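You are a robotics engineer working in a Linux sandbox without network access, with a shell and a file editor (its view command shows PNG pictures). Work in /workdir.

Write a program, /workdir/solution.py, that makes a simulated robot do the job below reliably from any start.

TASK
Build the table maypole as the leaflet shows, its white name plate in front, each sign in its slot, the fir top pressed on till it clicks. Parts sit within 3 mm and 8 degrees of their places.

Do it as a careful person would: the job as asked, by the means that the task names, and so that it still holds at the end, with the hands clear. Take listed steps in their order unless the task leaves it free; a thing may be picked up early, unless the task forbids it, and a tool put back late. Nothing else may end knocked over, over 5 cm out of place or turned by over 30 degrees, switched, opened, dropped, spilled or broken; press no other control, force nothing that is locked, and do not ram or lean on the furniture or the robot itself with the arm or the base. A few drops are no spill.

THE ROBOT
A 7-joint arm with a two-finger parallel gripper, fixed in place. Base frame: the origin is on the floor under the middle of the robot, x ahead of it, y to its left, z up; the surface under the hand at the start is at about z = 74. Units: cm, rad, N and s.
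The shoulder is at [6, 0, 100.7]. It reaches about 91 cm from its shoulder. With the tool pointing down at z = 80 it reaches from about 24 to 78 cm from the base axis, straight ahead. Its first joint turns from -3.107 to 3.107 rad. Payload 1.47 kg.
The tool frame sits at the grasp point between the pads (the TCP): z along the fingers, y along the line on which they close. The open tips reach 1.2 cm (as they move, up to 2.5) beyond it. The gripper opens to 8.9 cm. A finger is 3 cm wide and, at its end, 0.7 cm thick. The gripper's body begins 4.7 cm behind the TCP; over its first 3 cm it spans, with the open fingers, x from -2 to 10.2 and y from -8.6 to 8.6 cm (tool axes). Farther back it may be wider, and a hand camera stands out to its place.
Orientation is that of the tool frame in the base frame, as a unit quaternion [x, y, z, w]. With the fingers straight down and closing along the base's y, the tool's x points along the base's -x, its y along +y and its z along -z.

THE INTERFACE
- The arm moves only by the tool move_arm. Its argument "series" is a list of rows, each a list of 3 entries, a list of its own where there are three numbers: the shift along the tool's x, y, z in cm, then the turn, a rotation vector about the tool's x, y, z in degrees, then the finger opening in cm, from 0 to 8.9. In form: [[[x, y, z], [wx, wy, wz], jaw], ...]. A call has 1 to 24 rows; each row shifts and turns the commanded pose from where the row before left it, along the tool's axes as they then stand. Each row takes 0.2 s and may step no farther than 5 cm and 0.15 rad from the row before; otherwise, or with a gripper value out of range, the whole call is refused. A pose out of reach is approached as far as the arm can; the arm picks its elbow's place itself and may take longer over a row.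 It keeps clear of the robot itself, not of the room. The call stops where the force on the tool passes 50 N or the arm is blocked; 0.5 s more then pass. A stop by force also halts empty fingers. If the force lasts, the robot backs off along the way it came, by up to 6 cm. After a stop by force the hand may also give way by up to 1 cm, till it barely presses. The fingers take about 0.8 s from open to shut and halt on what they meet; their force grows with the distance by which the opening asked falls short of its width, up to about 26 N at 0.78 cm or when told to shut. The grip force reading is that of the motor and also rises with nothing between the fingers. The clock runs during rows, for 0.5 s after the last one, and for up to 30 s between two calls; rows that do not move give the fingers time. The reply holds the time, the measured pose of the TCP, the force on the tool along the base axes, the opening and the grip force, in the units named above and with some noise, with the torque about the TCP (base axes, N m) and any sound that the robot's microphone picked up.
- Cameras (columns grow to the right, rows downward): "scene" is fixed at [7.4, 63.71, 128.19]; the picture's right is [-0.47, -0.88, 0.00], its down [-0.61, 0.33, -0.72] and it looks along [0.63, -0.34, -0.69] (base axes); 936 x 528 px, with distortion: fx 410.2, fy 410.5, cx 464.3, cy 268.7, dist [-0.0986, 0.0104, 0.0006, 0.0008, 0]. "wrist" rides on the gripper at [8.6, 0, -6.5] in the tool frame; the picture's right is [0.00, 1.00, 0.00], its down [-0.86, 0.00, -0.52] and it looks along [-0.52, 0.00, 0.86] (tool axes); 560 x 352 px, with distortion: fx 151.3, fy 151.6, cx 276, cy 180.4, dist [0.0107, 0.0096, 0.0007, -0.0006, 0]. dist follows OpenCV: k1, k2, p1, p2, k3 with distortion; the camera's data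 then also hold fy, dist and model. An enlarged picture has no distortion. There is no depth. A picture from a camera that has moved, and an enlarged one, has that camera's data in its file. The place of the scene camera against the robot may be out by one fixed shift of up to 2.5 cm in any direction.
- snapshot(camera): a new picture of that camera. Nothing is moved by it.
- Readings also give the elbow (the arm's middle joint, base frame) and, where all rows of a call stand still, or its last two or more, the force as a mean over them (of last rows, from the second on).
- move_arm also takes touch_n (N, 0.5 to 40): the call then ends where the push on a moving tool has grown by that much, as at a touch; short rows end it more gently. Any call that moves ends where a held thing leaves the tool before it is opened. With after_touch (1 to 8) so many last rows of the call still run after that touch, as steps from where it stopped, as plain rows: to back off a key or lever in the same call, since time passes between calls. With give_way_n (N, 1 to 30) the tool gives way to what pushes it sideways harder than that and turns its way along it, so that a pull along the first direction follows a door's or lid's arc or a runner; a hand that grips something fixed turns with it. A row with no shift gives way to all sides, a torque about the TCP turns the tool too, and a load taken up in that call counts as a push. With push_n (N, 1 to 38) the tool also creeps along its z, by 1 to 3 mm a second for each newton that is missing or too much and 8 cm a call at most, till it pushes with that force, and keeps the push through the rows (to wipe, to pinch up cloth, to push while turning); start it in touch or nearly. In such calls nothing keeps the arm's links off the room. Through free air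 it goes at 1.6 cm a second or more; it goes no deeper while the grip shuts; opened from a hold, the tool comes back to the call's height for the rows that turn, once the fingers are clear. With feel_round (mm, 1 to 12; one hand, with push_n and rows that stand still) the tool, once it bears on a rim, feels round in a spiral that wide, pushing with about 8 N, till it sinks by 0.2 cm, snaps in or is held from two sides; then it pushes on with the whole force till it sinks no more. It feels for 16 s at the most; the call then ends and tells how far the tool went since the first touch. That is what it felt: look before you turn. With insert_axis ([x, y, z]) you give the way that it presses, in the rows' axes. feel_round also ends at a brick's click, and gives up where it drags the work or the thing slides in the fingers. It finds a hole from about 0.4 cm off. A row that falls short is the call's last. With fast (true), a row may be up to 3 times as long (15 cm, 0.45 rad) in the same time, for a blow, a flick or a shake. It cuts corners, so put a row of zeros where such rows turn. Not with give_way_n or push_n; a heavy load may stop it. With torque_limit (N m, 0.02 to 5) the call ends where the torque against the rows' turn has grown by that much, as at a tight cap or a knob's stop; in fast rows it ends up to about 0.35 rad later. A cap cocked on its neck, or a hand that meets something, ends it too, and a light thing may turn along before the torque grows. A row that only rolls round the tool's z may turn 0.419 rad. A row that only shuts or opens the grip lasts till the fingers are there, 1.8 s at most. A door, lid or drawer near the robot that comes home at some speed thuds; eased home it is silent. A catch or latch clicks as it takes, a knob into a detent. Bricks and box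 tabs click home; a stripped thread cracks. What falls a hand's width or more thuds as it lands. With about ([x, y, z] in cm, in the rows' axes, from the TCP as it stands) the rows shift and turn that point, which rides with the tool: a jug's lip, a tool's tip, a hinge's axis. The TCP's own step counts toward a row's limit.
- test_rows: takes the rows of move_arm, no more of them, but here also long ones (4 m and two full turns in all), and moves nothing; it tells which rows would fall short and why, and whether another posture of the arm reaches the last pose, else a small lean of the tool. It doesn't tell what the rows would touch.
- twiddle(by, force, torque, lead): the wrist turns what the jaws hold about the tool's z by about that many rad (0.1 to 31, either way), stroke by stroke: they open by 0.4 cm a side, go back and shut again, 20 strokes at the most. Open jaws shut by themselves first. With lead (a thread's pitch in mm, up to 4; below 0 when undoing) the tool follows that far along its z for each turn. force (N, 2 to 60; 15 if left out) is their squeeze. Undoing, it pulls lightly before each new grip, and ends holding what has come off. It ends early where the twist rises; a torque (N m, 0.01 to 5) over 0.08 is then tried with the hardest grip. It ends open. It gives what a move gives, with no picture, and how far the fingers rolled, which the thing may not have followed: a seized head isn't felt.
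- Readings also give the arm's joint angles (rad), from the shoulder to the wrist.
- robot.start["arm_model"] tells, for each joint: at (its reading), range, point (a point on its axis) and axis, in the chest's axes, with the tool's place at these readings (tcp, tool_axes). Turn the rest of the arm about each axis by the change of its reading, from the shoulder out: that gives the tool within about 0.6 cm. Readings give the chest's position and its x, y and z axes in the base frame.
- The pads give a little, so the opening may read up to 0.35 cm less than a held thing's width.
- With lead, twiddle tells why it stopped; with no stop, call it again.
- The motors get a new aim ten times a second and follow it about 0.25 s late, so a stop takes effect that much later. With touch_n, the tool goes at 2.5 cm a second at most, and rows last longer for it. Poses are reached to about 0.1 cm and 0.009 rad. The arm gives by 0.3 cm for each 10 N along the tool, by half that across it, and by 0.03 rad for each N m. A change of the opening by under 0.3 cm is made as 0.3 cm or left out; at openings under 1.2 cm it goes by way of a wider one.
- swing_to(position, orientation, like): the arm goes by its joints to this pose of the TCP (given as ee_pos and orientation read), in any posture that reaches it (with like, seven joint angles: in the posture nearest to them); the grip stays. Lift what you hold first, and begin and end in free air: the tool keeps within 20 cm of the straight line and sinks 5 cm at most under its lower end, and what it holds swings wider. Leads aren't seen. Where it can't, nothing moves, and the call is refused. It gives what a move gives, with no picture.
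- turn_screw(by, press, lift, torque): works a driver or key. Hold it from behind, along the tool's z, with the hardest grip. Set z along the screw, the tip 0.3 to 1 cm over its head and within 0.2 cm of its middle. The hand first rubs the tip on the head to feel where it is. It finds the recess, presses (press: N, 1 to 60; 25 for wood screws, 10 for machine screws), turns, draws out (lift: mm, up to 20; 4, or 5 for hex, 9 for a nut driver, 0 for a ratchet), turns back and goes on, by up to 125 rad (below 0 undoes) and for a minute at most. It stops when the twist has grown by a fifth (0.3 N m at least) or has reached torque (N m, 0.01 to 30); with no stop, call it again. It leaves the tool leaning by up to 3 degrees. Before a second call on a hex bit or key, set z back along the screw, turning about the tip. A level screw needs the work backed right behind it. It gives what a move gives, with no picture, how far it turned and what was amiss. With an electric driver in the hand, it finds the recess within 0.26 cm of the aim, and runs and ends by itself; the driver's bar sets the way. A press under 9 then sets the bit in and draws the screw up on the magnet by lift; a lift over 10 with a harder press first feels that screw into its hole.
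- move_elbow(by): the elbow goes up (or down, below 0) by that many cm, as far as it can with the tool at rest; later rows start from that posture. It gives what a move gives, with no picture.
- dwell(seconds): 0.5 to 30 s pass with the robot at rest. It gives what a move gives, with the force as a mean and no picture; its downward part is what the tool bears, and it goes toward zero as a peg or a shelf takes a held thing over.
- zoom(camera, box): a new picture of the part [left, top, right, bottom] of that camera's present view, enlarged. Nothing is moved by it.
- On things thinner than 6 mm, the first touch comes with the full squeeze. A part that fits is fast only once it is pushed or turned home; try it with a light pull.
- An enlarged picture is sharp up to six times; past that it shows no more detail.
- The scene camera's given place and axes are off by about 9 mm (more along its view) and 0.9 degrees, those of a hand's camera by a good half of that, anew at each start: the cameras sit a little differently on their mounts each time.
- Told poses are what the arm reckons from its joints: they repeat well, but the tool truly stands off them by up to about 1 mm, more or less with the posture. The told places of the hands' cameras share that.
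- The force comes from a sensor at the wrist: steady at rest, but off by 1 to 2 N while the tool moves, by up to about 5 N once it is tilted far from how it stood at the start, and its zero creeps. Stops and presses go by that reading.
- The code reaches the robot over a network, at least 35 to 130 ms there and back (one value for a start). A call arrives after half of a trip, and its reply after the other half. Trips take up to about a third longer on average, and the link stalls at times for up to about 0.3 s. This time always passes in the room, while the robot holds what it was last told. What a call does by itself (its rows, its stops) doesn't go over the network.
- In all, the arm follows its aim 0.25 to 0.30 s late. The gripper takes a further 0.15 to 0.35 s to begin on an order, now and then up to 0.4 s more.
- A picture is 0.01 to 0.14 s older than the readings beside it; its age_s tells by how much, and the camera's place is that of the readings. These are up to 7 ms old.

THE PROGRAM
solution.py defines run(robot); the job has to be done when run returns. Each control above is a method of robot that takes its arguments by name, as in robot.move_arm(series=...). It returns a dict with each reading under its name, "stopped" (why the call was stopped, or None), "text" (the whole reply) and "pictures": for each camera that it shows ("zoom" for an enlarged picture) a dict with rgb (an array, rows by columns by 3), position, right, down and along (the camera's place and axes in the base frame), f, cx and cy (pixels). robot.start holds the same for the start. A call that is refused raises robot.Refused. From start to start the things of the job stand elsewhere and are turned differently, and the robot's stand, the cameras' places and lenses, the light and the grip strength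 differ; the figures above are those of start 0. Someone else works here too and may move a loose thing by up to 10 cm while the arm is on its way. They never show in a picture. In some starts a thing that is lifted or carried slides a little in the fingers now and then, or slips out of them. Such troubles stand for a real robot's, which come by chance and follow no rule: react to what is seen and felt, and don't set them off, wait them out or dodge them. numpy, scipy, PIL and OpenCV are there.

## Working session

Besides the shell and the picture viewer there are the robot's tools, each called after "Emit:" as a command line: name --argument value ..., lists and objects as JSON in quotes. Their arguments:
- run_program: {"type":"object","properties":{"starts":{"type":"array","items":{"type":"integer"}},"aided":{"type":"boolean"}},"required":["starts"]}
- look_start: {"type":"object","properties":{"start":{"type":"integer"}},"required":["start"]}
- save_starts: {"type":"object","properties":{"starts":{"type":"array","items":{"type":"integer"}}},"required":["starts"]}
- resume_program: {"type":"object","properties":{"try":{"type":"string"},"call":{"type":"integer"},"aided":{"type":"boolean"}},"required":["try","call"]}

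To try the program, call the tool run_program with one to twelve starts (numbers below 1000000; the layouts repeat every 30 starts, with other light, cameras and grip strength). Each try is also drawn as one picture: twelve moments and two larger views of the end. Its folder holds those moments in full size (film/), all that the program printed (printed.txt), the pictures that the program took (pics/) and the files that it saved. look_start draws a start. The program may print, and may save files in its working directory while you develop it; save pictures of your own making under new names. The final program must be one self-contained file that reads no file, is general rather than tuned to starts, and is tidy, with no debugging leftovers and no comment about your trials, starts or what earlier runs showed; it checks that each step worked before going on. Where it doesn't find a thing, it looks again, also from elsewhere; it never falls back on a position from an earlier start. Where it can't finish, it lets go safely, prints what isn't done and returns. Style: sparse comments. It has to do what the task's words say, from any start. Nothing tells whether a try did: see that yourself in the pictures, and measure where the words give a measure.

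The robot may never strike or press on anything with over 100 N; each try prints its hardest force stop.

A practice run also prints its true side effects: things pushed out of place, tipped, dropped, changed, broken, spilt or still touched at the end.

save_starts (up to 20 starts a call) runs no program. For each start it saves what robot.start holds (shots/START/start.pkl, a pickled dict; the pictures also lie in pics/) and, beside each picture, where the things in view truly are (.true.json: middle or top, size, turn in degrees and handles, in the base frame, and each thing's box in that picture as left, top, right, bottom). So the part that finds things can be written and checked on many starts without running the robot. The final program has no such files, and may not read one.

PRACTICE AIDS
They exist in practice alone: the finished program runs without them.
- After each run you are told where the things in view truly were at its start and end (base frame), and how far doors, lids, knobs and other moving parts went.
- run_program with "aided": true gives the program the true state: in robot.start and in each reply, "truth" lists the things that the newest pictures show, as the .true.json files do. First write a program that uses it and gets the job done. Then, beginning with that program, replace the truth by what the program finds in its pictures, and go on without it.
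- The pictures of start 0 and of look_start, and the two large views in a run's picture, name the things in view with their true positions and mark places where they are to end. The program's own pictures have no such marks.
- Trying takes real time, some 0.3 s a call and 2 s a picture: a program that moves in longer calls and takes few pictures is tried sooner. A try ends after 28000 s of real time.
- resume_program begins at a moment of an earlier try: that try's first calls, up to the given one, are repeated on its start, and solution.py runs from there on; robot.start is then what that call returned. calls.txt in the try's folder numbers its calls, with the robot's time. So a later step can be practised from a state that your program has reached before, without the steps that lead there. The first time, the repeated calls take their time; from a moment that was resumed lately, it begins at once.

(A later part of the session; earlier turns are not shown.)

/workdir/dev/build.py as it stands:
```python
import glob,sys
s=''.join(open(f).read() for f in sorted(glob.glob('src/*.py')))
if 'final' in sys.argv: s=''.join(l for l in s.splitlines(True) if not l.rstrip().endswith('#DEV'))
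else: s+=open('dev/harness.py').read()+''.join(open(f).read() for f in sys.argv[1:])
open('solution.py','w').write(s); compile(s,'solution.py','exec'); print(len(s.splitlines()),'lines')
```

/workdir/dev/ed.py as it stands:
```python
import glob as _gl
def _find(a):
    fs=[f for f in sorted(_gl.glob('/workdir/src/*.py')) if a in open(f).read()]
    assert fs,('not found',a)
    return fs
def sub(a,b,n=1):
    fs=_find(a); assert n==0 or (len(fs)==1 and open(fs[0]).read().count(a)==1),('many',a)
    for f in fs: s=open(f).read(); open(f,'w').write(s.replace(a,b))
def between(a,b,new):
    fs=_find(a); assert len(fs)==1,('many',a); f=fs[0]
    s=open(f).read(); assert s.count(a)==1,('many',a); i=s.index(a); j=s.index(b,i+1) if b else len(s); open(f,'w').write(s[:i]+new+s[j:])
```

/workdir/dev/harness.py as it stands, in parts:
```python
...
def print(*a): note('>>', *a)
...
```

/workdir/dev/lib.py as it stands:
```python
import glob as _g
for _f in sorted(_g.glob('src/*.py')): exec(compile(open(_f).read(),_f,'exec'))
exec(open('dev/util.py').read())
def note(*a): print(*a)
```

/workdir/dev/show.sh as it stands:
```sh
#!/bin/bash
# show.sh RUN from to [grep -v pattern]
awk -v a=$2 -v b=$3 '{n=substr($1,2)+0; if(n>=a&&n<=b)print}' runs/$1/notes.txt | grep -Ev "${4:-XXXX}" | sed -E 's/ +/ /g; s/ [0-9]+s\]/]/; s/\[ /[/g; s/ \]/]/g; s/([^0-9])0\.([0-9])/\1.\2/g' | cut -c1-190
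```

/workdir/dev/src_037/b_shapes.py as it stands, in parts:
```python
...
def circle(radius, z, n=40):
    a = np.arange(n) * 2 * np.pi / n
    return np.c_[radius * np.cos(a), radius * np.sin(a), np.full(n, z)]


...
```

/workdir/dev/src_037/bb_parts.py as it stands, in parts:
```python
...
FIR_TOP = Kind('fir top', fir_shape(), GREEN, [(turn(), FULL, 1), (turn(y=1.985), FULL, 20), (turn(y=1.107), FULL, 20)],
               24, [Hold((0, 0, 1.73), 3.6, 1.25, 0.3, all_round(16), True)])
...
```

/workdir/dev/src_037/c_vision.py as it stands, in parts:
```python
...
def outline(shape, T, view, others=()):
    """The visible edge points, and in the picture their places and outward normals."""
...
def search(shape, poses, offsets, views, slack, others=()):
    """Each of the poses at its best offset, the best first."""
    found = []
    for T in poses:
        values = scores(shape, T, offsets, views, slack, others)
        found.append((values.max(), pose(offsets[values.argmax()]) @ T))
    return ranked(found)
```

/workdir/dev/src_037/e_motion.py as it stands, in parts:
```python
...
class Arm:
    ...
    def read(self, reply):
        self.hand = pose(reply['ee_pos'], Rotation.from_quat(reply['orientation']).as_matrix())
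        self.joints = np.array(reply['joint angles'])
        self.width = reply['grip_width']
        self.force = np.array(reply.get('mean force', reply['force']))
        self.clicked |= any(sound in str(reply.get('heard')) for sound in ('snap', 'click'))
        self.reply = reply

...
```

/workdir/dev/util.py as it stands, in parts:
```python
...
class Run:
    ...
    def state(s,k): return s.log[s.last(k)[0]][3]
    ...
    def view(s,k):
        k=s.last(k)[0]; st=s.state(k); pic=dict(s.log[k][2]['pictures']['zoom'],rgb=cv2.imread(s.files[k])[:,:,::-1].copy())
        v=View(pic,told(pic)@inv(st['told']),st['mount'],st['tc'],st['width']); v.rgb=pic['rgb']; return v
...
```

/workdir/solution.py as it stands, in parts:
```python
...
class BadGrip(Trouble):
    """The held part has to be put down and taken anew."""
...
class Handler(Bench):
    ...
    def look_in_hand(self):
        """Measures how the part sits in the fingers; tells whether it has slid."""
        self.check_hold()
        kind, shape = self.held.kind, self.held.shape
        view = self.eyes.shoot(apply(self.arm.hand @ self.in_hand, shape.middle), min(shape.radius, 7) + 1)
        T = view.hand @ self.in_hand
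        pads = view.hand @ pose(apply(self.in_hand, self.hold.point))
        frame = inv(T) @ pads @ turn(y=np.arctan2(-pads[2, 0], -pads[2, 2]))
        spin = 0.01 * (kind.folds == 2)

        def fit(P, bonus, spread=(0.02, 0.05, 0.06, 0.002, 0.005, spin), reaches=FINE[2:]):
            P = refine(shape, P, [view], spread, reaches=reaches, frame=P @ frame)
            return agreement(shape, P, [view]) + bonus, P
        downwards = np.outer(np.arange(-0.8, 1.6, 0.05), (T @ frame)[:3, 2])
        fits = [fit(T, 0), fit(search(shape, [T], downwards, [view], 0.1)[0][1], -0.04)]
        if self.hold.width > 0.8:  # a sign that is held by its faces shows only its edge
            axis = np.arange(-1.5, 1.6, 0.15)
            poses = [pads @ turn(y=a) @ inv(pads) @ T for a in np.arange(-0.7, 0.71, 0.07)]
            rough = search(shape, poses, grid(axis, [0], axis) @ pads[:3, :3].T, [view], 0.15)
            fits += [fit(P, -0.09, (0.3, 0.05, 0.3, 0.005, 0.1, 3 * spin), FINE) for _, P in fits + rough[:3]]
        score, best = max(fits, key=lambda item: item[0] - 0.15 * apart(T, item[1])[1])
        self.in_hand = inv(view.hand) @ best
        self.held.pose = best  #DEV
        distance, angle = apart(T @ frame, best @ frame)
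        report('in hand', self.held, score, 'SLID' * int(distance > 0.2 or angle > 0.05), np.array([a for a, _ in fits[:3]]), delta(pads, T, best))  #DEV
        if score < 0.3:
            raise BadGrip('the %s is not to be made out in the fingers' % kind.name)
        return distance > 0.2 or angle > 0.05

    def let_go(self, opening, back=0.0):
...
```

View /workdir/runs/037_start68/film.png

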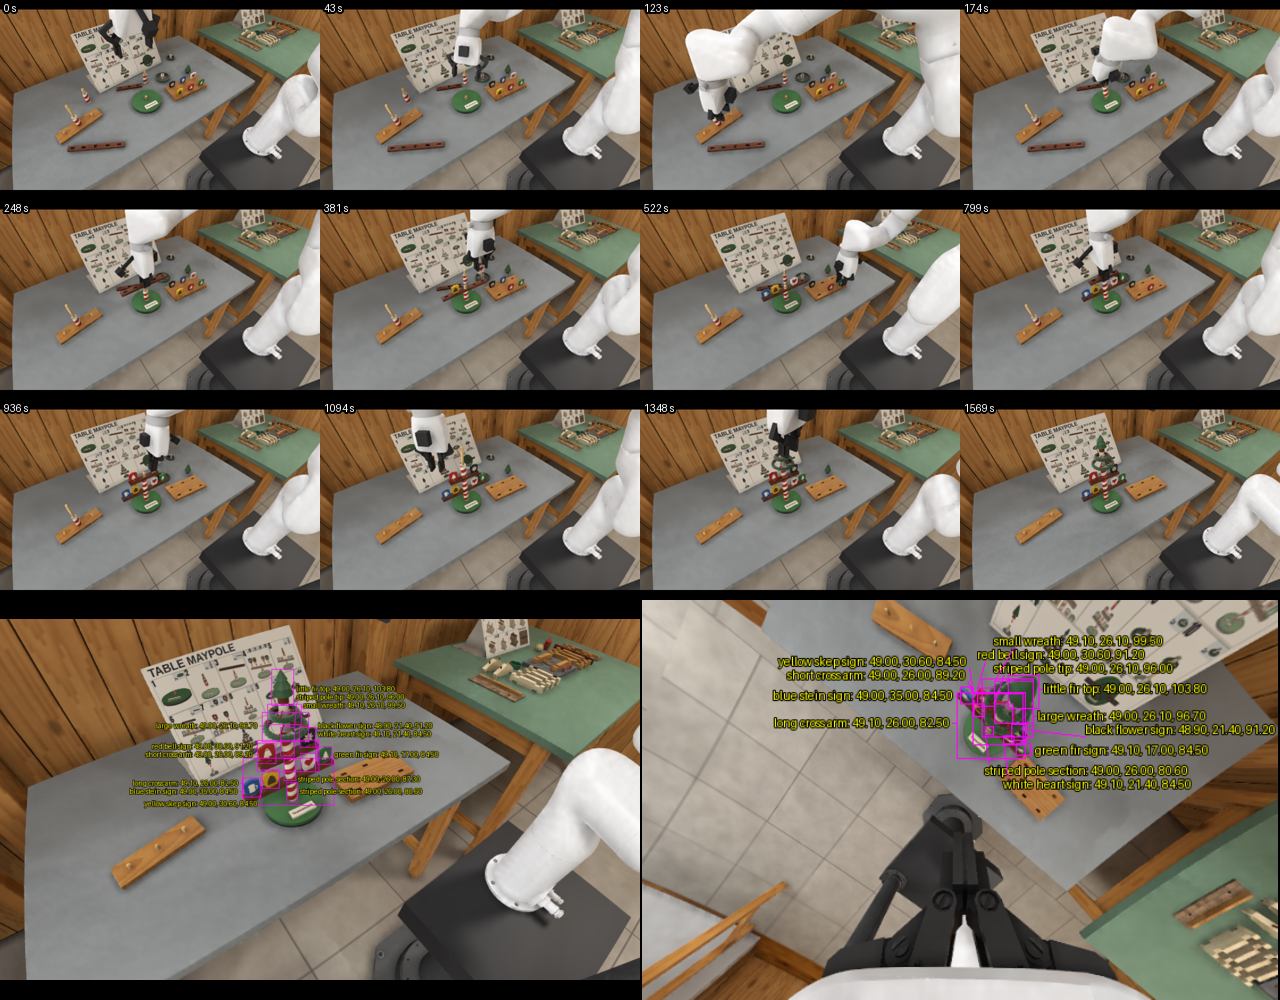

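```bash
cd /workdir && dev/show.sh 037_start73 860 975; cat dev/sim.py | head -60
```

```text
[863] inspect fir top .84 [70. 26.34 75.46] lean 114 yaw 91.0 err [-.1 .04 .16] yaw -37.0 tilt 113 .79 free (.01 -.01 -.14|-1.1 -.3 -.1)
[863] grip 3.4 3.6 6.0 tilt -53 yaw 175.3 [0. 0. 6.]
[869] take fir top .76 [70. 26.34 75.46] lean 114 yaw 91.0 err [-.1 .04 .16] yaw -37.0 tilt 113 (.06 -.05 -.00|-.0 -.0 -.1)
[876] take fir top .74 [70.07 26.29 75.46] lean 114 yaw 90.9 err [-.03 -.01 .16] yaw -37.0 tilt 113 (-.01 -.01 -.00|-.0 -.0 .0)
[880] in hand fir top .68 [70.06 26.32 78.49] lean 113 yaw 91.0 err [-.04 -.08 .09] yaw -38.0 tilt 112 [.68 .68 .68] (-.05 .00 .05|-.0 -.3 -.0)
[887] mate (.03 .09 -.00|.0 .0 -.0) .68 [-0. 4. -1.] [-0. -4. -0.]
[891] in hand fir top .29 [37.48 53.1 108.32] lean 0 yaw 150.0 err [.08 0. .12] yaw -52.0 tilt 1 [.29 .25 .24] (-.01 -.00 -.00|-.0 -.1 .0)
[891] >> Trying again: the fir top is not to be made out in the fingers
[896] ASIDE [15.04 66.49 74.75] .9082592267169134
[916] candidates fir top .79 [15.4 61.4 75.3] .43 [15.4 61.4 76.2]
[923] inspect fir top .81 [15.37 61.41 75.46] lean 114 yaw 50.5 err [-.13 -.09 .16] yaw -37.0 tilt 113 .77 free (.00 .01 -.15|-.9 .4 -.0)
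[923] grip 4.16 3.6 6.0 tilt -60 yaw 174.3 [0. 0. 6.]
[929] take fir top .77 [15.37 61.41 75.46] lean 114 yaw 50.5 err [-.13 -.09 .16] yaw -37.0 tilt 113 (.04 -.03 -.00|-.0 .0 .0)
[931] take fir top .71 [15.41 61.38 75.46] lean 114 yaw 50.5 err [-.09 -.12 .16] yaw -37.0 tilt 113 (-.01 .00 -.00|.0 -.0 -.2)
[935] in hand fir top .82 [15.38 61.43 78.33] lean 113 yaw 50.1 err [-.12 -.07 .03] yaw -37.0 tilt 113 [.82 .79 .74] (-.11 .00 .09|.0 -.4 .0)
[946] mate (.02 .02 -.00|-.0 .0 .0) .57 [0. 3. 3.] [0. -3. 3.]
[950] in hand fir top .44 [37.47 53.06 108.19] lean 1 yaw 150.1 err [-.03 -.04 .09] yaw -99.0 tilt 0 [.44 .4 .36] (-.01 -.00 .01|-.0 -.2 .0)
[958] peck [-.01 -.01 -.87] -.36 [-.2 .8 .4]
[959] down [-.01 -.03 .18] [-.4 .6 1.5]
[967] inspect fir top .78 [37.41 53.14 104.] lean 0 yaw 155.1 err [-.09 .04 .1] yaw -99.0 tilt 0 .79 free (.00 -.00 .00|-.3 -.0 -.6)
[967] off seat [-.09 -.04 .17] .0 skew -19.9
exec(open('dev/lib.py').read())
def report(*a): pass
class FakeArm: pass
def builder_at(R,k):
    st=R.state(k); b=Builder.__new__(Builder)
    b.arm=FakeArm(); b.arm.chain=Chain(R.log[0][2]); b.arm.width=st['width']; b.table=st['table']
    b.things=[]
    for K,T in R.things(k): t=Thing(K); t.pose=T; b.things.append(t)
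    b.foot,b.leaflet,b.holder=b.things[:3]; b.board=next(t for t in b.things if t.kind is BOARD)
    b.built=[b.things[i] for i in st['built']]; b.held=b.hold=b.in_hand=None
    k0=next(z for z in R.zooms if all(T is not None for _,T in R.things(z)))
    b.bounds=ConvexHull(np.vstack([apply(T,K.shape.corners)[:,:2] for K,T in R.things(k0)])).equations; b.way_out=UP
    return b
```

```bash
cd /workdir && cat dev/lib.py | head -60; ls runs/037_start73/pics | tail -3; python3 - <<'E'
import re,glob,numpy as np,collections
D=collections.defaultdict(list)
for f in sorted(glob.glob('runs/03[0-7]_*/notes.txt')):
    for l in open(f):
        m=re.search(r'in hand (.*?) ([\d.]+) \[.*err \[(.*?)\]',l)
        if m:
            e=np.linalg.norm([float(x) for x in m.group(3).split()]); s=float(m.group(2))
            D[m.group(1)].append((s,e))
            if s<0.38: print(f[5:16],l.split()[0],m.group(1),s,round(e,2),'SLID' in l)
for k,v in D.items():
    v=np.array(v); g=v[v[:,1]<0.3,0]; print(k,len(g),np.percentile(g,[0,1,5,50]).round(2))
E
```

```text
import glob as _g
for _f in sorted(_g.glob('src/*.py')): exec(compile(open(_f).read(),_f,'exec'))
exec(open('dev/util.py').read())
def note(*a): print(*a)
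992_zoom.png
999_zoom.json
999_zoom.png
034_start30 [399 white heart sign 0.29 0.25 False
034_start30 [556 white heart sign 0.29 0.22 False
034_start30 [908 blue stein sign 0.37 0.09 False
034_start58 [861 pole tip 0.35 4.32 True
034_start58 [1245 small wreath 0.31 1.78 True
037_start73 [891 fir top 0.29 0.14 False
pole section 194 [0.4  0.61 0.64 0.8 ]
long cross arm 106 [0.53 0.68 0.75 0.88]
yellow skep sign 93 [0.66 0.71 0.79 0.84]
white heart sign 106 [0.29 0.31 0.64 0.75]
blue stein sign 94 [0.37 0.39 0.59 0.75]
green fir sign 114 [0.47 0.48 0.62 0.72]
short cross arm 102 [0.64 0.68 0.71 0.87]
red bell sign 87 [0.39 0.52 0.76 0.87]
black flower sign 97 [0.73 0.73 0.76 0.86]
pole tip 92 [0.51 0.55 0.59 0.72]
large wreath 88 [0.48 0.49 0.53 0.67]
small wreath 92 [0.45 0.5  0.55 0.69]
fir top 90 [0.29 0.42 0.57 0.79]
```

```bash
cd /workdir && cat dev/util.py | head -50; cat > dev/t2.py <<'E'
exec(open('dev/sim.py').read())
R=Run('037_start73')
ims=[]
for z in (891,950):
    v=R.view(z); st=R.state(z); T=v.hand@st['in_hand']; shape=FIR_TOP.shape
    im=np.uint8(np.clip(v.image*150,0,255))[:,:,::-1].copy()
    for p in outline(shape,T,v)[1]: cv2.circle(im,tuple(np.int32(p)),0,(0,0,255))
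    ims.append(im)
cv2.imwrite('dev/a.png',np.hstack(ims))
E
python3 dev/t2.py
```

```text
import pickle,glob,time,sys
np.set_printoptions(precision=3,suppress=True,linewidth=160)
def told(pic): return pose(pic['position'],Rotation.from_matrix(np.array([pic['right'],pic['down'],pic['along']]).T).as_matrix())
def load(run,tags=None):
    L=pickle.load(open(f'runs/{run}/log.pkl','rb')); fs=sorted(f for f in glob.glob(f'runs/{run}/pics/*.png') if '/000_' not in f)
    assert len(fs)==len(L)
    for l,f in zip(L,fs): l['pic']['rgb']=cv2.imread(f)[:,:,::-1].copy(); l['file']=f
    W=[l for l in L if l['pic']['rgb'].shape[1]==560]
    Ms=[inv(pose(l['p'],l['R']))@told(l['pic']) for l in W]
    M=pose(np.mean([m[:3,3] for m in Ms],0),Rotation.from_matrix([m[:3,:3] for m in Ms]).mean().as_matrix())
    W=[l for l in W if l['cam']=='zoom']
    tc=np.median(np.vstack([l['pic']['rgb'][:200:4,::4].reshape(-1,3) for l in W if l['tag'] in('survey','short cross arm','little fir top','striped pole section') or 'arm pre' in l['tag'] or 'section pre' in l['tag']]),0)
    V=[]
    for l in W:
        if tags and not any(t in l['tag'] for t in tags): continue
        v=View(l['pic'],told(l['pic'])@inv(M),M,tc,l['w']); v.tag=l['tag']; v.rgb=l['pic']['rgb']; v.file=l['file']; V.append(v)
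    TT={}
    for l in L:
        for t in l['truth'] or []: TT.setdefault((t['name'],round(t['centre'][0]/3),round(t['centre'][1]/3)),t)
    return V,M,list(TT.values())
def draw(v,items,sc=1,others=()):
    im=cv2.resize(np.ascontiguousarray(np.clip(v.image*140,0,255).astype(np.uint8)[:,:,::-1]),None,fx=sc,fy=sc,interpolation=cv2.INTER_CUBIC)
    for s,T in items:
        for p in outline(s,T,v,others)[1]:
            cv2.circle(im,tuple(np.round(((p+0.5)*sc-0.5)*16).astype(int)),10,(255,255,0),-1,cv2.LINE_AA,4)
    return im
def sheet(ims,cols,name='dev/a.png',sc=1):
    h=max(i.shape[0] for i in ims);w=max(i.shape[1] for i in ims);rows=(len(ims)+cols-1)//cols
    M=np.zeros((rows*h,cols*w,3),np.uint8)
    for k,i in enumerate(ims): M[k//cols*h:k//cols*h+i.shape[0],k%cols*w:k%cols*w+i.shape[1]]=i
    cv2.imwrite(name,cv2.resize(M,None,fx=sc,fy=sc,interpolation=cv2.INTER_AREA))
def true_pose(t):
    return pose(t['centre'])@turn(z=np.radians(t['yaw']))@shift(z=-t['size'][2]/2)
class Run:
    def __init__(s,run):
        s.log=pickle.load(open(f'runs/{run}/log.pkl','rb'))
        s.zooms=[k for k,l in enumerate(s.log) if l[0]=='zoom']
        fs=sorted(glob.glob(f'runs/{run}/pics/*_zoom.png'),key=lambda f:int(f.split('/')[-1].split('_')[0]))
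        s.files=dict(zip(s.zooms,fs)); s.notes=open(f'runs/{run}/notes.txt').read().splitlines()
    def last(s,k,n=1): return [z for z in s.zooms if z<=k][-n:]
    def state(s,k): return s.log[s.last(k)[0]][3]
    def truth(s,k,name=''): return [t for t in s.log[s.last(k)[0]][2].get('truth') or [] if name in t['name']]
    def things(s,k):
        K={x.name:x for x in globals().values() if isinstance(x,Kind)}
        return [(K[n],T) for n,T in s.state(k)['things']]
    def known(s,k,*but): return [(K.shape,T) for i,(K,T) in enumerate(s.things(k)) if T is not None and i not in but and i!=s.state(k)['held']]
    def view(s,k):
        k=s.last(k)[0]; st=s.state(k); pic=dict(s.log[k][2]['pictures']['zoom'],rgb=cv2.imread(s.files[k])[:,:,::-1].copy())
        v=View(pic,told(pic)@inv(st['told']),st['mount'],st['tc'],st['width']); v.rgb=pic['rgb']; return v
    def views(s,k,n): return [s.view(z) for z in s.last(k,n)]
```

View /workdir/dev/a.png

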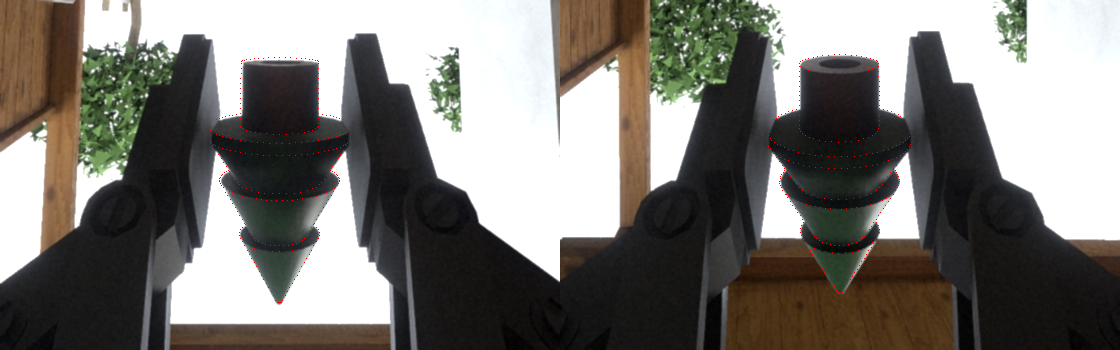

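```bash
cd /workdir && python3 - <<'E'
exec(open('dev/ed.py').read())
sub('''        if score < 0.3:
            raise BadGrip('the %s is not to be made out in the fingers' % kind.name)
        return distance > 0.2 or angle > 0.05
''','''        slid = distance > 0.2 or angle > 0.05
        if score < (0.3 if slid else 0.2):
            raise BadGrip('the %s is not to be made out in the fingers' % kind.name)
        return slid
''')
E
python3 dev/build.py final && python3 dev/lint.py; cp solution.py dev/final_038.py; grep -n "#" solution.py | grep -v "# -----" | cut -c1-170; grep -n "open(\|note(\|report(\|TAP\|truth" solution.py
```

```text
2218 lines
21:BERTH = 0.45  # kept from tall things, which tip over unfelt
22:CAMERA = np.array([8.6, 0.0, -6.5])  # in the tool's frame
23:LEVERS = np.array([55, 55, 30, 45, 25, 28, 12.0])  # about how far the hand goes for a rad of each joint
24:DICE = np.random.default_rng(0)  # so that a plan that failed is not simply repeated
387:    shape.cloud[:, 0] *= 0.85  # a sign yields a little in its slot
419:# The pads close on point, reach depth beyond it and stay above floor; only a final hold serves to set the part.
420:# The hand comes from the part's top, or from where the turn side takes the top.
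477:    holds = [Hold((0, 0, 2.4), 1.8, 0.55, 1.8, all_round(16)[1::2]),  # on the flats of the hub
514:# Once found, the tip is followed without its stripes and the holder with its slots.
518:# The leaflet's steps: the part, the step that brought the part it goes on (0 is the foot, None the sign holder),
519:# its seat on that part, and how far it slides in.
663:    # a rounded edge shows a little inside the sharp one
744:        shaded = 0.6 * (colours == WHITE) * view.colours[BARE, v, u]  # white in the shade is as grey as the table
861:    return score - 0.1 * (kind in ARMS and lean(T) > 0.8)  # a cross arm looks much the same on its side
895:    if kind in SIGNS:  # its outline is nearly round
1113:        if len(self.load) > 1:  # it is better carried over the table than over its edge
1224:# tool is the tool's pose in the part's frame; out leads to where the hand comes from.
1369:    hands = []  # with their lowest point at the origin
1771:        if self.hold.width > 0.8:  # a sign that is held by its faces shows only its edge
2045:        missed = before and tab_shows(before, look_at_tab(), self.in_hand)  # a cross arm tips too easily to be felt
2123:            part.pose = guesses[0]  # it gets a second look before it is pulled off again
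2186:            if step.kind in (SHORT_ARM, LARGE_WREATH):  # these will be in the way of what is under them
```

Emit:
run_program --starts '[105,106,107,108,109,110]'

```text
start 105: the program ran to its end; ended at 1423 s after 1049 calls; force stops 0; side effects: none; picture: runs/038_start105/film.png
truly, at the start (base frame, cm): striped pole section middle [4.8, 47.7, 78.2], turned 28.0 degrees; long cross arm middle [-1.3, 61.5, 74.6], turned -102.0 degrees; striped pole section middle [17.9, 77.8, 78.2], turned 70.0 degrees; short cross arm middle [13.4, 48.2, 74.6], turned -123.0 degrees; striped pole tip middle [18.8, 64.3, 81.4], turned -37.0 degrees; blue stein sign middle [42.2, 24.0, 77.0], turned -27.0 degrees; yellow skep sign middle [33.3, 21.3, 77.0], turned -27.0 degrees; white heart sign middle [48.3, 21.0, 77.0], turned -27.0 degrees; green fir sign middle [45.4, 15.2, 77.0], turned -27.0 degrees; red bell sign middle [39.3, 18.3, 77.0], turned -27.0 degrees; black flower sign middle [36.1, 27.0, 77.0], turned -27.0 degrees; large wreath middle [56.5, 37.0, 75.4], turned -129.0 degrees; small wreath middle [54.7, 10.4, 75.4], turned -133.0 degrees; little fir top middle [64.0, 25.1, 76.8], turned -70.0 degrees; sign holder middle [40.8, 21.1, 74.8], turned -27.0 degrees; maypole foot middle [26.9, 42.4, 76.1], turned -45.0 degrees
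truly, at the end (base frame, cm): striped pole section middle [26.8, 42.5, 87.3], turned -45.0 degrees; long cross arm middle [26.9, 42.5, 82.5], turned -45.0 degrees; striped pole section middle [26.9, 42.4, 80.6], turned 135.0 degrees; short cross arm middle [26.8, 42.5, 89.2], turned -45.0 degrees; striped pole tip middle [26.9, 42.5, 96.0], turned -45.0 degrees; blue stein sign middle [20.6, 48.8, 84.5], turned -45.0 degrees; yellow skep sign middle [23.7, 45.7, 84.5], turned -46.0 degrees; white heart sign middle [30.1, 39.2, 84.5], turned -45.0 degrees; green fir sign middle [33.2, 36.1, 84.5], turned -45.0 degrees; red bell sign middle [23.6, 45.7, 91.2], turned -47.0 degrees; black flower sign middle [30.1, 39.3, 91.2], turned -46.0 degrees; large wreath middle [26.9, 42.5, 96.7], turned -135.0 degrees; small wreath middle [26.9, 42.5, 99.5], turned -45.0 degrees; little fir top middle [26.9, 42.5, 103.8], turned -23.0 degrees
Trying again: the long cross arm slid in the fingers
The maypole is built.

start 106: the program ran to its end; ended at 1488 s after 1042 calls; force stops 0; side effects: none; picture: runs/038_start106/film.png
truly, at the start (base frame, cm): striped pole section middle [32.2, 37.3, 78.2], turned -160.0 degrees; long cross arm middle [9.9, 52.1, 74.6], turned 131.0 degrees; striped pole section middle [18.1, 50.2, 78.2], turned -139.0 degrees; short cross arm middle [30.2, 61.7, 74.6], turned 101.0 degrees; striped pole tip middle [35.8, 73.1, 81.4], turned -34.0 degrees; blue stein sign middle [58.1, 23.3, 77.0], turned -52.0 degrees; yellow skep sign middle [48.9, 24.8, 77.0], turned -52.0 degrees; white heart sign middle [62.3, 17.9, 77.0], turned -52.0 degrees; green fir sign middle [57.2, 14.0, 77.0], turned -52.0 degrees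; red bell sign middle [53.1, 19.4, 77.0], turned -52.0 degrees; black flower sign middle [54.0, 28.7, 77.0], turned -52.0 degrees; large wreath middle [57.6, 41.9, 75.4], turned 156.0 degrees; small wreath middle [80.9, 22.6, 75.4], turned 57.0 degrees; little fir top middle [68.3, 27.6, 76.8], turned -18.0 degrees; sign holder middle [55.6, 21.4, 74.8], turned -52.0 degrees
truly, at the end (base frame, cm): striped pole section middle [37.5, 46.0, 87.3], turned 135.0 degrees; long cross arm middle [37.5, 46.0, 82.5], turned 135.0 degrees; striped pole section middle [37.5, 46.0, 80.6], turned -135.0 degrees; short cross arm middle [37.5, 46.0, 89.2], turned 136.0 degrees; striped pole tip middle [37.5, 46.0, 96.0], turned -46.0 degrees; blue stein sign middle [31.1, 52.3, 84.5], turned -44.0 degrees; yellow skep sign middle [34.2, 49.3, 84.5], turned -44.0 degrees; white heart sign middle [40.7, 42.8, 84.5], turned -45.0 degrees; green fir sign middle [43.8, 39.7, 84.5], turned -44.0 degrees; red bell sign middle [34.3, 49.2, 91.2], turned -43.0 degrees; black flower sign middle [40.8, 42.7, 91.2], turned -45.0 degrees; large wreath middle [37.5, 46.0, 96.7], turned 135.0 degrees; small wreath middle [37.6, 46.0, 99.5], turned 132.0 degrees; little fir top middle [37.5, 46.0, 103.8], turned 9.0 degrees
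Trying again: the arm was stopped on its way
Trying again: the long cross arm slid in the fingers
The maypole is built.

start 107: the program ran to its end; ended at 1442 s after 1057 calls; force stops 0; side effects: none; picture: runs/038_start107/film.png
truly, at the start (base frame, cm): striped pole section middle [-0.9, 58.7, 78.2], turned 7.0 degrees; long cross arm middle [4.8, 57.2, 74.6], turned 141.0 degrees; striped pole section middle [3.9, 49.7, 78.2], turned -151.0 degrees; short cross arm middle [11.5, 80.3, 74.6], turned -59.0 degrees; striped pole tip middle [14.8, 62.4, 81.4], turned -62.0 degrees; blue stein sign middle [50.0, 21.9, 77.0], turned -48.0 degrees; yellow skep sign middle [40.7, 22.7, 77.0], turned -48.0 degrees; white heart sign middle [54.5, 16.8, 77.0], turned -48.0 degrees; green fir sign middle [49.7, 12.6, 77.0], turned -48.0 degrees; red bell sign middle [45.2, 17.6, 77.0], turned -48.0 degrees; black flower sign middle [45.5, 27.0, 77.0], turned -48.0 degrees; large wreath middle [58.0, 28.7, 75.4], turned -12.0 degrees; small wreath middle [75.6, 24.2, 75.4], turned -179.0 degrees; little fir top middle [70.5, 30.1, 76.8], turned -74.0 degrees; peg board middle [14.8, 62.4, 75.2], turned -62.0 degrees; maypole foot middle [30.4, 46.0, 76.1], turned -45.0 degrees
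truly, at the end (base frame, cm): striped pole section middle [30.5, 46.0, 87.3], turned -45.0 degrees; long cross arm middle [30.4, 46.0, 82.5], turned -45.0 degrees; striped pole section middle [30.4, 46.0, 80.6], turned 135.0 degrees; short cross arm middle [30.5, 46.0, 89.2], turned -44.0 degrees; striped pole tip middle [30.5, 46.0, 96.0], turned -45.0 degrees; blue stein sign middle [24.1, 52.4, 84.5], turned -45.0 degrees; white heart sign middle [33.7, 42.7, 84.5], turned -45.0 degrees; green fir sign middle [36.7, 39.6, 84.5], turned -47.0 degrees; red bell sign middle [27.2, 49.2, 91.2], turned -42.0 degrees; black flower sign middle [33.8, 42.8, 91.2], turned -46.0 degrees; large wreath middle [30.5, 46.0, 96.7], turned 45.0 degrees; small wreath middle [30.5, 46.0, 99.5], turned -135.0 degrees; little fir top middle [30.5, 46.0, 103.8], turned -44.0 degrees
Trying again: the green fir sign slid in the fingers
Trying again: the small wreath is not in the fingers as it should be
The maypole is built.

start 108: the program ran to its end; ended at 1388 s after 1003 calls; force stops 0; side effects: none; picture: runs/038_start108/film.png
truly, at the start (base frame, cm): striped pole section middle [17.5, 40.2, 78.2], turned 165.0 degrees; long cross arm middle [7.8, 50.5, 74.6], turned -26.0 degrees; striped pole section middle [6.2, 44.6, 75.1], turned 154.0 degrees; short cross arm middle [35.8, 62.4, 74.6], turned -41.0 degrees; striped pole tip middle [23.7, 60.7, 81.4], turned -63.0 degrees; blue stein sign middle [54.4, 13.7, 77.0], turned -44.0 degrees; yellow skep sign middle [45.1, 13.9, 77.0], turned -44.0 degrees; white heart sign middle [59.3, 9.0, 77.0], turned -44.0 degrees; green fir sign middle [54.8, 4.4, 77.0], turned -44.0 degrees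; red bell sign middle [49.9, 9.2, 77.0], turned -44.0 degrees; black flower sign middle [49.5, 18.5, 77.0], turned -44.0 degrees; large wreath middle [56.4, 30.6, 75.4], turned 84.0 degrees; small wreath middle [34.7, 24.3, 75.4], turned -22.0 degrees; little fir top middle [67.8, 26.8, 75.3], turned 11.0 degrees; sign holder middle [52.2, 11.5, 74.8], turned -44.0 degrees; maypole foot middle [37.5, 38.9, 76.1], turned -45.0 degrees
truly, at the end (base frame, cm): striped pole section middle [37.5, 38.9, 87.3], turned 135.0 degrees; long cross arm middle [37.5, 38.9, 82.5], turned -45.0 degrees; striped pole section middle [37.4, 38.9, 80.6], turned 45.0 degrees; short cross arm middle [37.5, 38.9, 89.2], turned -44.0 degrees; striped pole tip middle [37.5, 38.9, 96.0], turned -45.0 degrees; blue stein sign middle [31.0, 45.3, 84.5], turned -45.0 degrees; yellow skep sign middle [34.2, 42.1, 84.5], turned -45.0 degrees; white heart sign middle [40.7, 35.7, 84.5], turned -44.0 degrees; green fir sign middle [43.8, 32.6, 84.5], turned -45.0 degrees; red bell sign middle [34.2, 42.1, 91.2], turned -45.0 degrees; black flower sign middle [40.8, 35.7, 91.2], turned -45.0 degrees; large wreath middle [37.5, 39.0, 96.7], turned 135.0 degrees; small wreath middle [37.5, 39.0, 99.5], turned 42.0 degrees; little fir top middle [37.5, 38.9, 103.8], turned 121.0 degrees
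The maypole is built.

start 109: the program ran to its end; ended at 1374 s after 989 calls; force stops 0; side effects: none; picture: runs/038_start109/film.png
truly, at the start (base frame, cm): striped pole section middle [28.1, 71.6, 78.2], turned -70.0 degrees; long cross arm middle [23.0, 34.4, 74.6], turned 144.0 degrees; striped pole section middle [20.7, 52.5, 78.2], turned 152.0 degrees; short cross arm middle [7.1, 53.6, 74.6], turned -60.0 degrees; striped pole tip middle [19.7, 69.1, 81.4], turned -47.0 degrees; blue stein sign middle [51.4, 25.6, 77.0], turned -45.0 degrees; yellow skep sign middle [42.1, 25.9, 77.0], turned -45.0 degrees; white heart sign middle [56.3, 20.8, 77.0], turned -45.0 degrees; green fir sign middle [51.7, 16.3, 77.0], turned -45.0 degrees; red bell sign middle [46.9, 21.1, 77.0], turned -45.0 degrees; black flower sign middle [46.6, 30.4, 77.0], turned -45.0 degrees; large wreath middle [53.5, 46.7, 75.4], turned -139.0 degrees; small wreath middle [35.7, 18.7, 75.4], turned 11.0 degrees; little fir top middle [63.1, 30.1, 75.3], turned -85.0 degrees; sign holder middle [49.2, 23.4, 74.8], turned -45.0 degrees
truly, at the end (base frame, cm): striped pole section middle [30.4, 46.0, 87.3], turned -135.0 degrees; long cross arm middle [30.4, 46.0, 82.5], turned 135.0 degrees; striped pole section middle [30.4, 46.0, 80.6], turned 135.0 degrees; short cross arm middle [30.4, 46.0, 89.2], turned -44.0 degrees; striped pole tip middle [30.4, 46.1, 96.0], turned -45.0 degrees; blue stein sign middle [24.1, 52.3, 84.5], turned -45.0 degrees; yellow skep sign middle [27.2, 49.3, 84.5], turned -45.0 degrees; white heart sign middle [33.6, 42.7, 84.5], turned -45.0 degrees; green fir sign middle [36.7, 39.6, 84.5], turned -45.0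 degrees; red bell sign middle [27.1, 49.3, 91.2], turned -44.0 degrees; black flower sign middle [33.7, 42.9, 91.2], turned -45.0 degrees; large wreath middle [30.4, 46.1, 96.7], turned -134.0 degrees; small wreath middle [30.4, 46.1, 99.5], turned 46.0 degrees; little fir top middle [30.4, 46.1, 103.8], turned 116.0 degrees
The maypole is built.

start 110: the program ran to its end; ended at 1472 s after 1075 calls; force stops 0; side effects: none; picture: runs/038_start110/film.png
truly, at the start (base frame, cm): striped pole section middle [38.3, 48.5, 78.2], turned 71.0 degrees; long cross arm middle [22.9, 38.8, 74.6], turned 151.0 degrees; striped pole section middle [26.2, 60.7, 78.2], turned -170.0 degrees; short cross arm middle [32.2, 74.6, 74.6], turned -52.0 degrees; striped pole tip middle [32.0, 65.3, 81.4], turned -44.0 degrees; blue stein sign middle [57.3, 22.5, 77.0], turned -25.0 degrees; yellow skep sign middle [48.4, 19.6, 77.0], turned -25.0 degrees; white heart sign middle [63.4, 19.7, 77.0], turned -25.0 degrees; green fir sign middle [60.7, 13.9, 77.0], turned -25.0 degrees; red bell sign middle [54.6, 16.7, 77.0], turned -25.0 degrees; black flower sign middle [51.1, 25.4, 77.0], turned -25.0 degrees; large wreath middle [67.4, 37.7, 75.4], turned -107.0 degrees; small wreath middle [73.6, 9.6, 75.4], turned 19.0 degrees; little fir top middle [82.3, 12.7, 76.8], turned -19.0 degrees; sign holder middle [55.9, 19.6, 74.8], turned -25.0 degrees; maypole foot middle [44.5, 38.9, 76.1], turned -45.0 degrees
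truly, at the end (base frame, cm): striped pole section middle [44.5, 38.9, 80.6], turned 45.0 degrees; long cross arm middle [44.6, 39.0, 82.5], turned 135.0 degrees; striped pole section middle [44.5, 38.9, 87.3], turned 45.0 degrees; short cross arm middle [44.6, 38.9, 89.2], turned -45.0 degrees; striped pole tip middle [44.5, 39.0, 96.0], turned -45.0 degrees; blue stein sign middle [38.2, 45.3, 84.5], turned -45.0 degrees; yellow skep sign middle [41.4, 42.2, 84.5], turned -44.0 degrees; white heart sign middle [47.8, 35.7, 84.5], turned -44.0 degrees; green fir sign middle [50.9, 32.6, 84.5], turned -45.0 degrees; red bell sign middle [41.3, 42.2, 91.2], turned -45.0 degrees; black flower sign middle [47.8, 35.7, 91.2], turned 135.0 degrees; large wreath middle [44.6, 39.0, 96.7], turned -135.0 degrees; small wreath middle [44.6, 39.0, 99.5], turned 45.0 degrees; little fir top middle [44.5, 39.0, 103.8], turned 18.0 degrees
The maypole is built.
```

```bash
cd /workdir && cmp solution.py dev/final_038.py && echo same; ls runs/038_start107 runs/038_start107/film; ls runs/038_start107/pics | sort -n | tail -40 | tr '\n' ' '; tail -5 runs/038_start107/calls.txt | cut -c1-200
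```

```text
same
runs/038_start107:
calls.txt
film
film.png
pics
printed.txt
solution.py

runs/038_start107/film:
00_0s.png
01_40s.png
02_80s.png
03_173s.png
04_245s.png
05_344s.png
06_476s.png
07_654s.png
08_853s.png
09_1052s.png
10_1234s.png
11_1442s.png
1019_zoom.json 1019_zoom.png 1022_zoom.json 1022_zoom.png 1045_zoom.json 1045_zoom.png 1048_zoom.json 1048_zoom.png 1051_zoom.json 1051_zoom.png 1055_zoom.json 1055_zoom.png 1060_zoom.json 1060_zoom.png 1064_zoom.json 1064_zoom.png 1069_zoom.json 1069_zoom.png 1073_zoom.json 1073_zoom.png 1076_zoom.json 1076_zoom.png 1080_zoom.json 1080_zoom.png 1084_zoom.json 1084_zoom.png 1089_zoom.json 1089_zoom.png 1094_zoom.json 1094_zoom.png 1098_zoom.json 1098_zoom.png 1101_zoom.json 1101_zoom.png 1106_zoom.json 1106_zoom.png 1110_zoom.json 1110_zoom.png 1113_zoom.json 1113_zoom.png 1053 1435.5 s move_arm
1054 1436.7 s move_arm
1055 1436.8 s zoom
1056 1441.2 s move_arm
1057 1442.4 s move_arm
```

View /workdir/runs/038_start107/film.png

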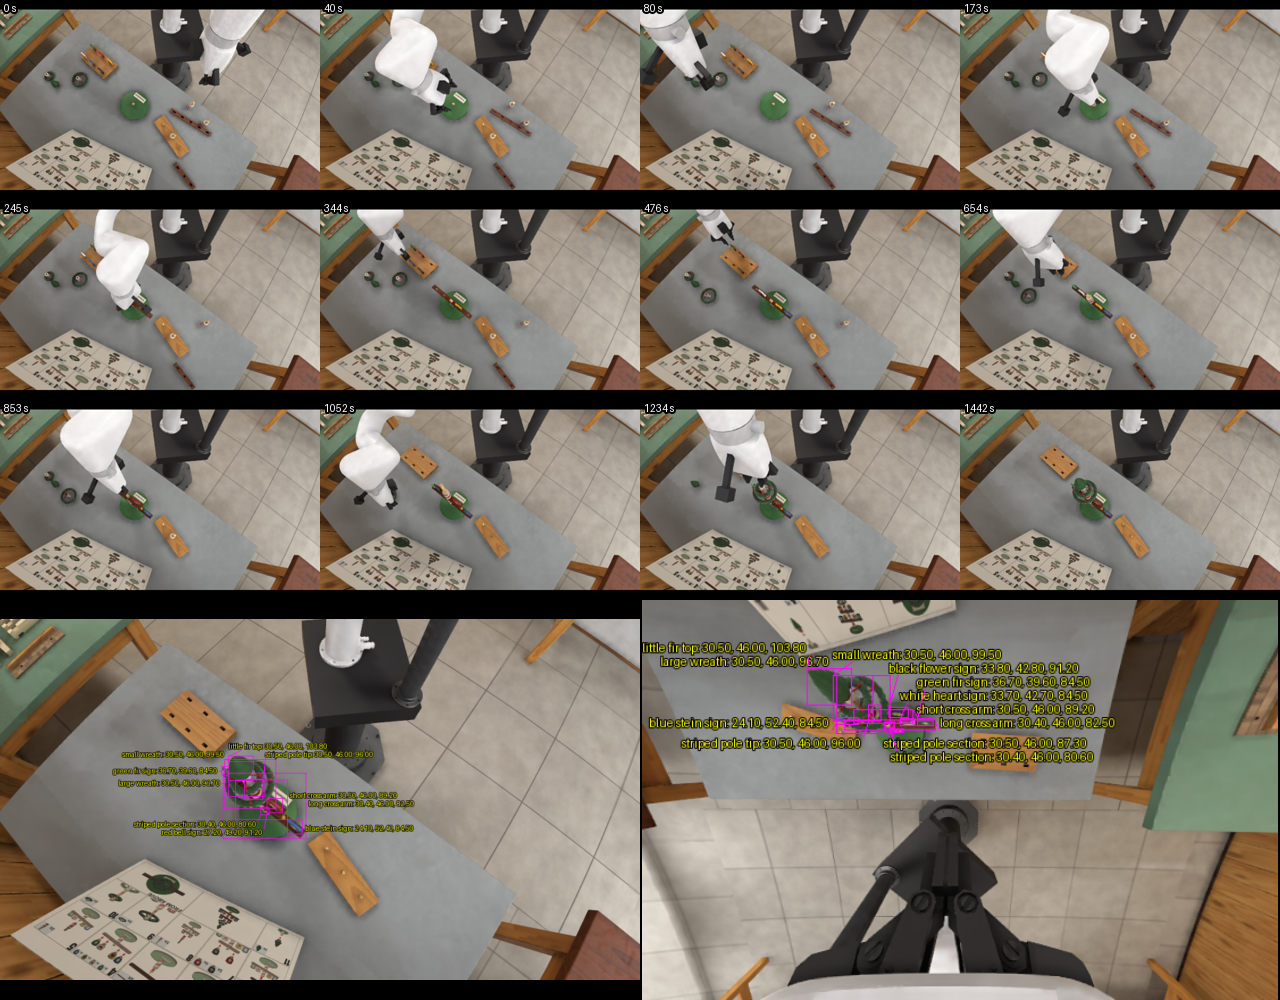

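```bash
cd /workdir && ls -l --time-style=full-iso runs/038_start107/pics/*.png | awk '{print $7,$9}' | sed 's/runs.*pics.//' | sort -k2 -n | tail -24 | cut -c1-8,19-; grep zoom runs/038_start107/calls.txt | tail -18 | tr '\n' ';'; echo; grep -c zoom runs/038_start107/calls.txt; ls runs/038_start107/pics/*zoom.png | wc -l; cat > dev/ends.py <<'E'
import sys,glob,cv2,numpy as np
rows=[]
for d in sorted(glob.glob('runs/%s_start*'%sys.argv[1])):
    fs=sorted(glob.glob(d+'/pics/*_zoom.png'),key=lambda f:int(f.split('/')[-1].split('_')[0]))
    ims=[cv2.imread(fs[k]) for k in (-16,-14,-6)]
    cv2.putText(ims[0],d[5:],(5,25),0,0.8,(0,255,255),2); rows.append(np.hstack(ims))
cv2.imwrite('dev/a.png',cv2.resize(np.vstack(rows),None,fx=0.7,fy=0.7,interpolation=cv2.INTER_AREA))
E
python3 dev/ends.py 038
```

```text
00:00:00 994_zoom.png
00:00:00 998_zoom.png
00:00:00 1001_zoom.png
00:00:00 1004_zoom.png
00:00:00 1019_zoom.png
00:00:00 1022_zoom.png
00:00:00 1045_zoom.png
00:00:00 1048_zoom.png
00:00:00 1051_zoom.png
00:00:00 1055_zoom.png
00:00:00 1060_zoom.png
00:00:00 1064_zoom.png
00:00:00 1069_zoom.png
00:00:00 1073_zoom.png
00:00:00 1076_zoom.png
00:00:00 1080_zoom.png
00:00:00 1084_zoom.png
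00:00:00 1089_zoom.png
00:00:00 1094_zoom.png
00:00:00 1098_zoom.png
00:00:00 1101_zoom.png
00:00:00 1106_zoom.png
00:00:00 1110_zoom.png
00:00:00 1113_zoom.png
988 1340.6 s zoom;991 1343.6 s zoom;994 1347.4 s zoom;998 1352.9 s zoom;1003 1361.7 s zoom;1007 1367.3 s zoom;1011 1373.5 s zoom;1015 1379.7 s zoom;1018 1384.1 s zoom;1022 1389.1 s zoom;1026 1394.7 s zoom;1031 1402.9 s zoom;1036 1410.6 s zoom;1040 1418.2 s zoom;1043 1421.8 s zoom;1048 1428.7 s zoom;1052 1433.7 s zoom;1055 1436.8 s zoom;
245
245
```

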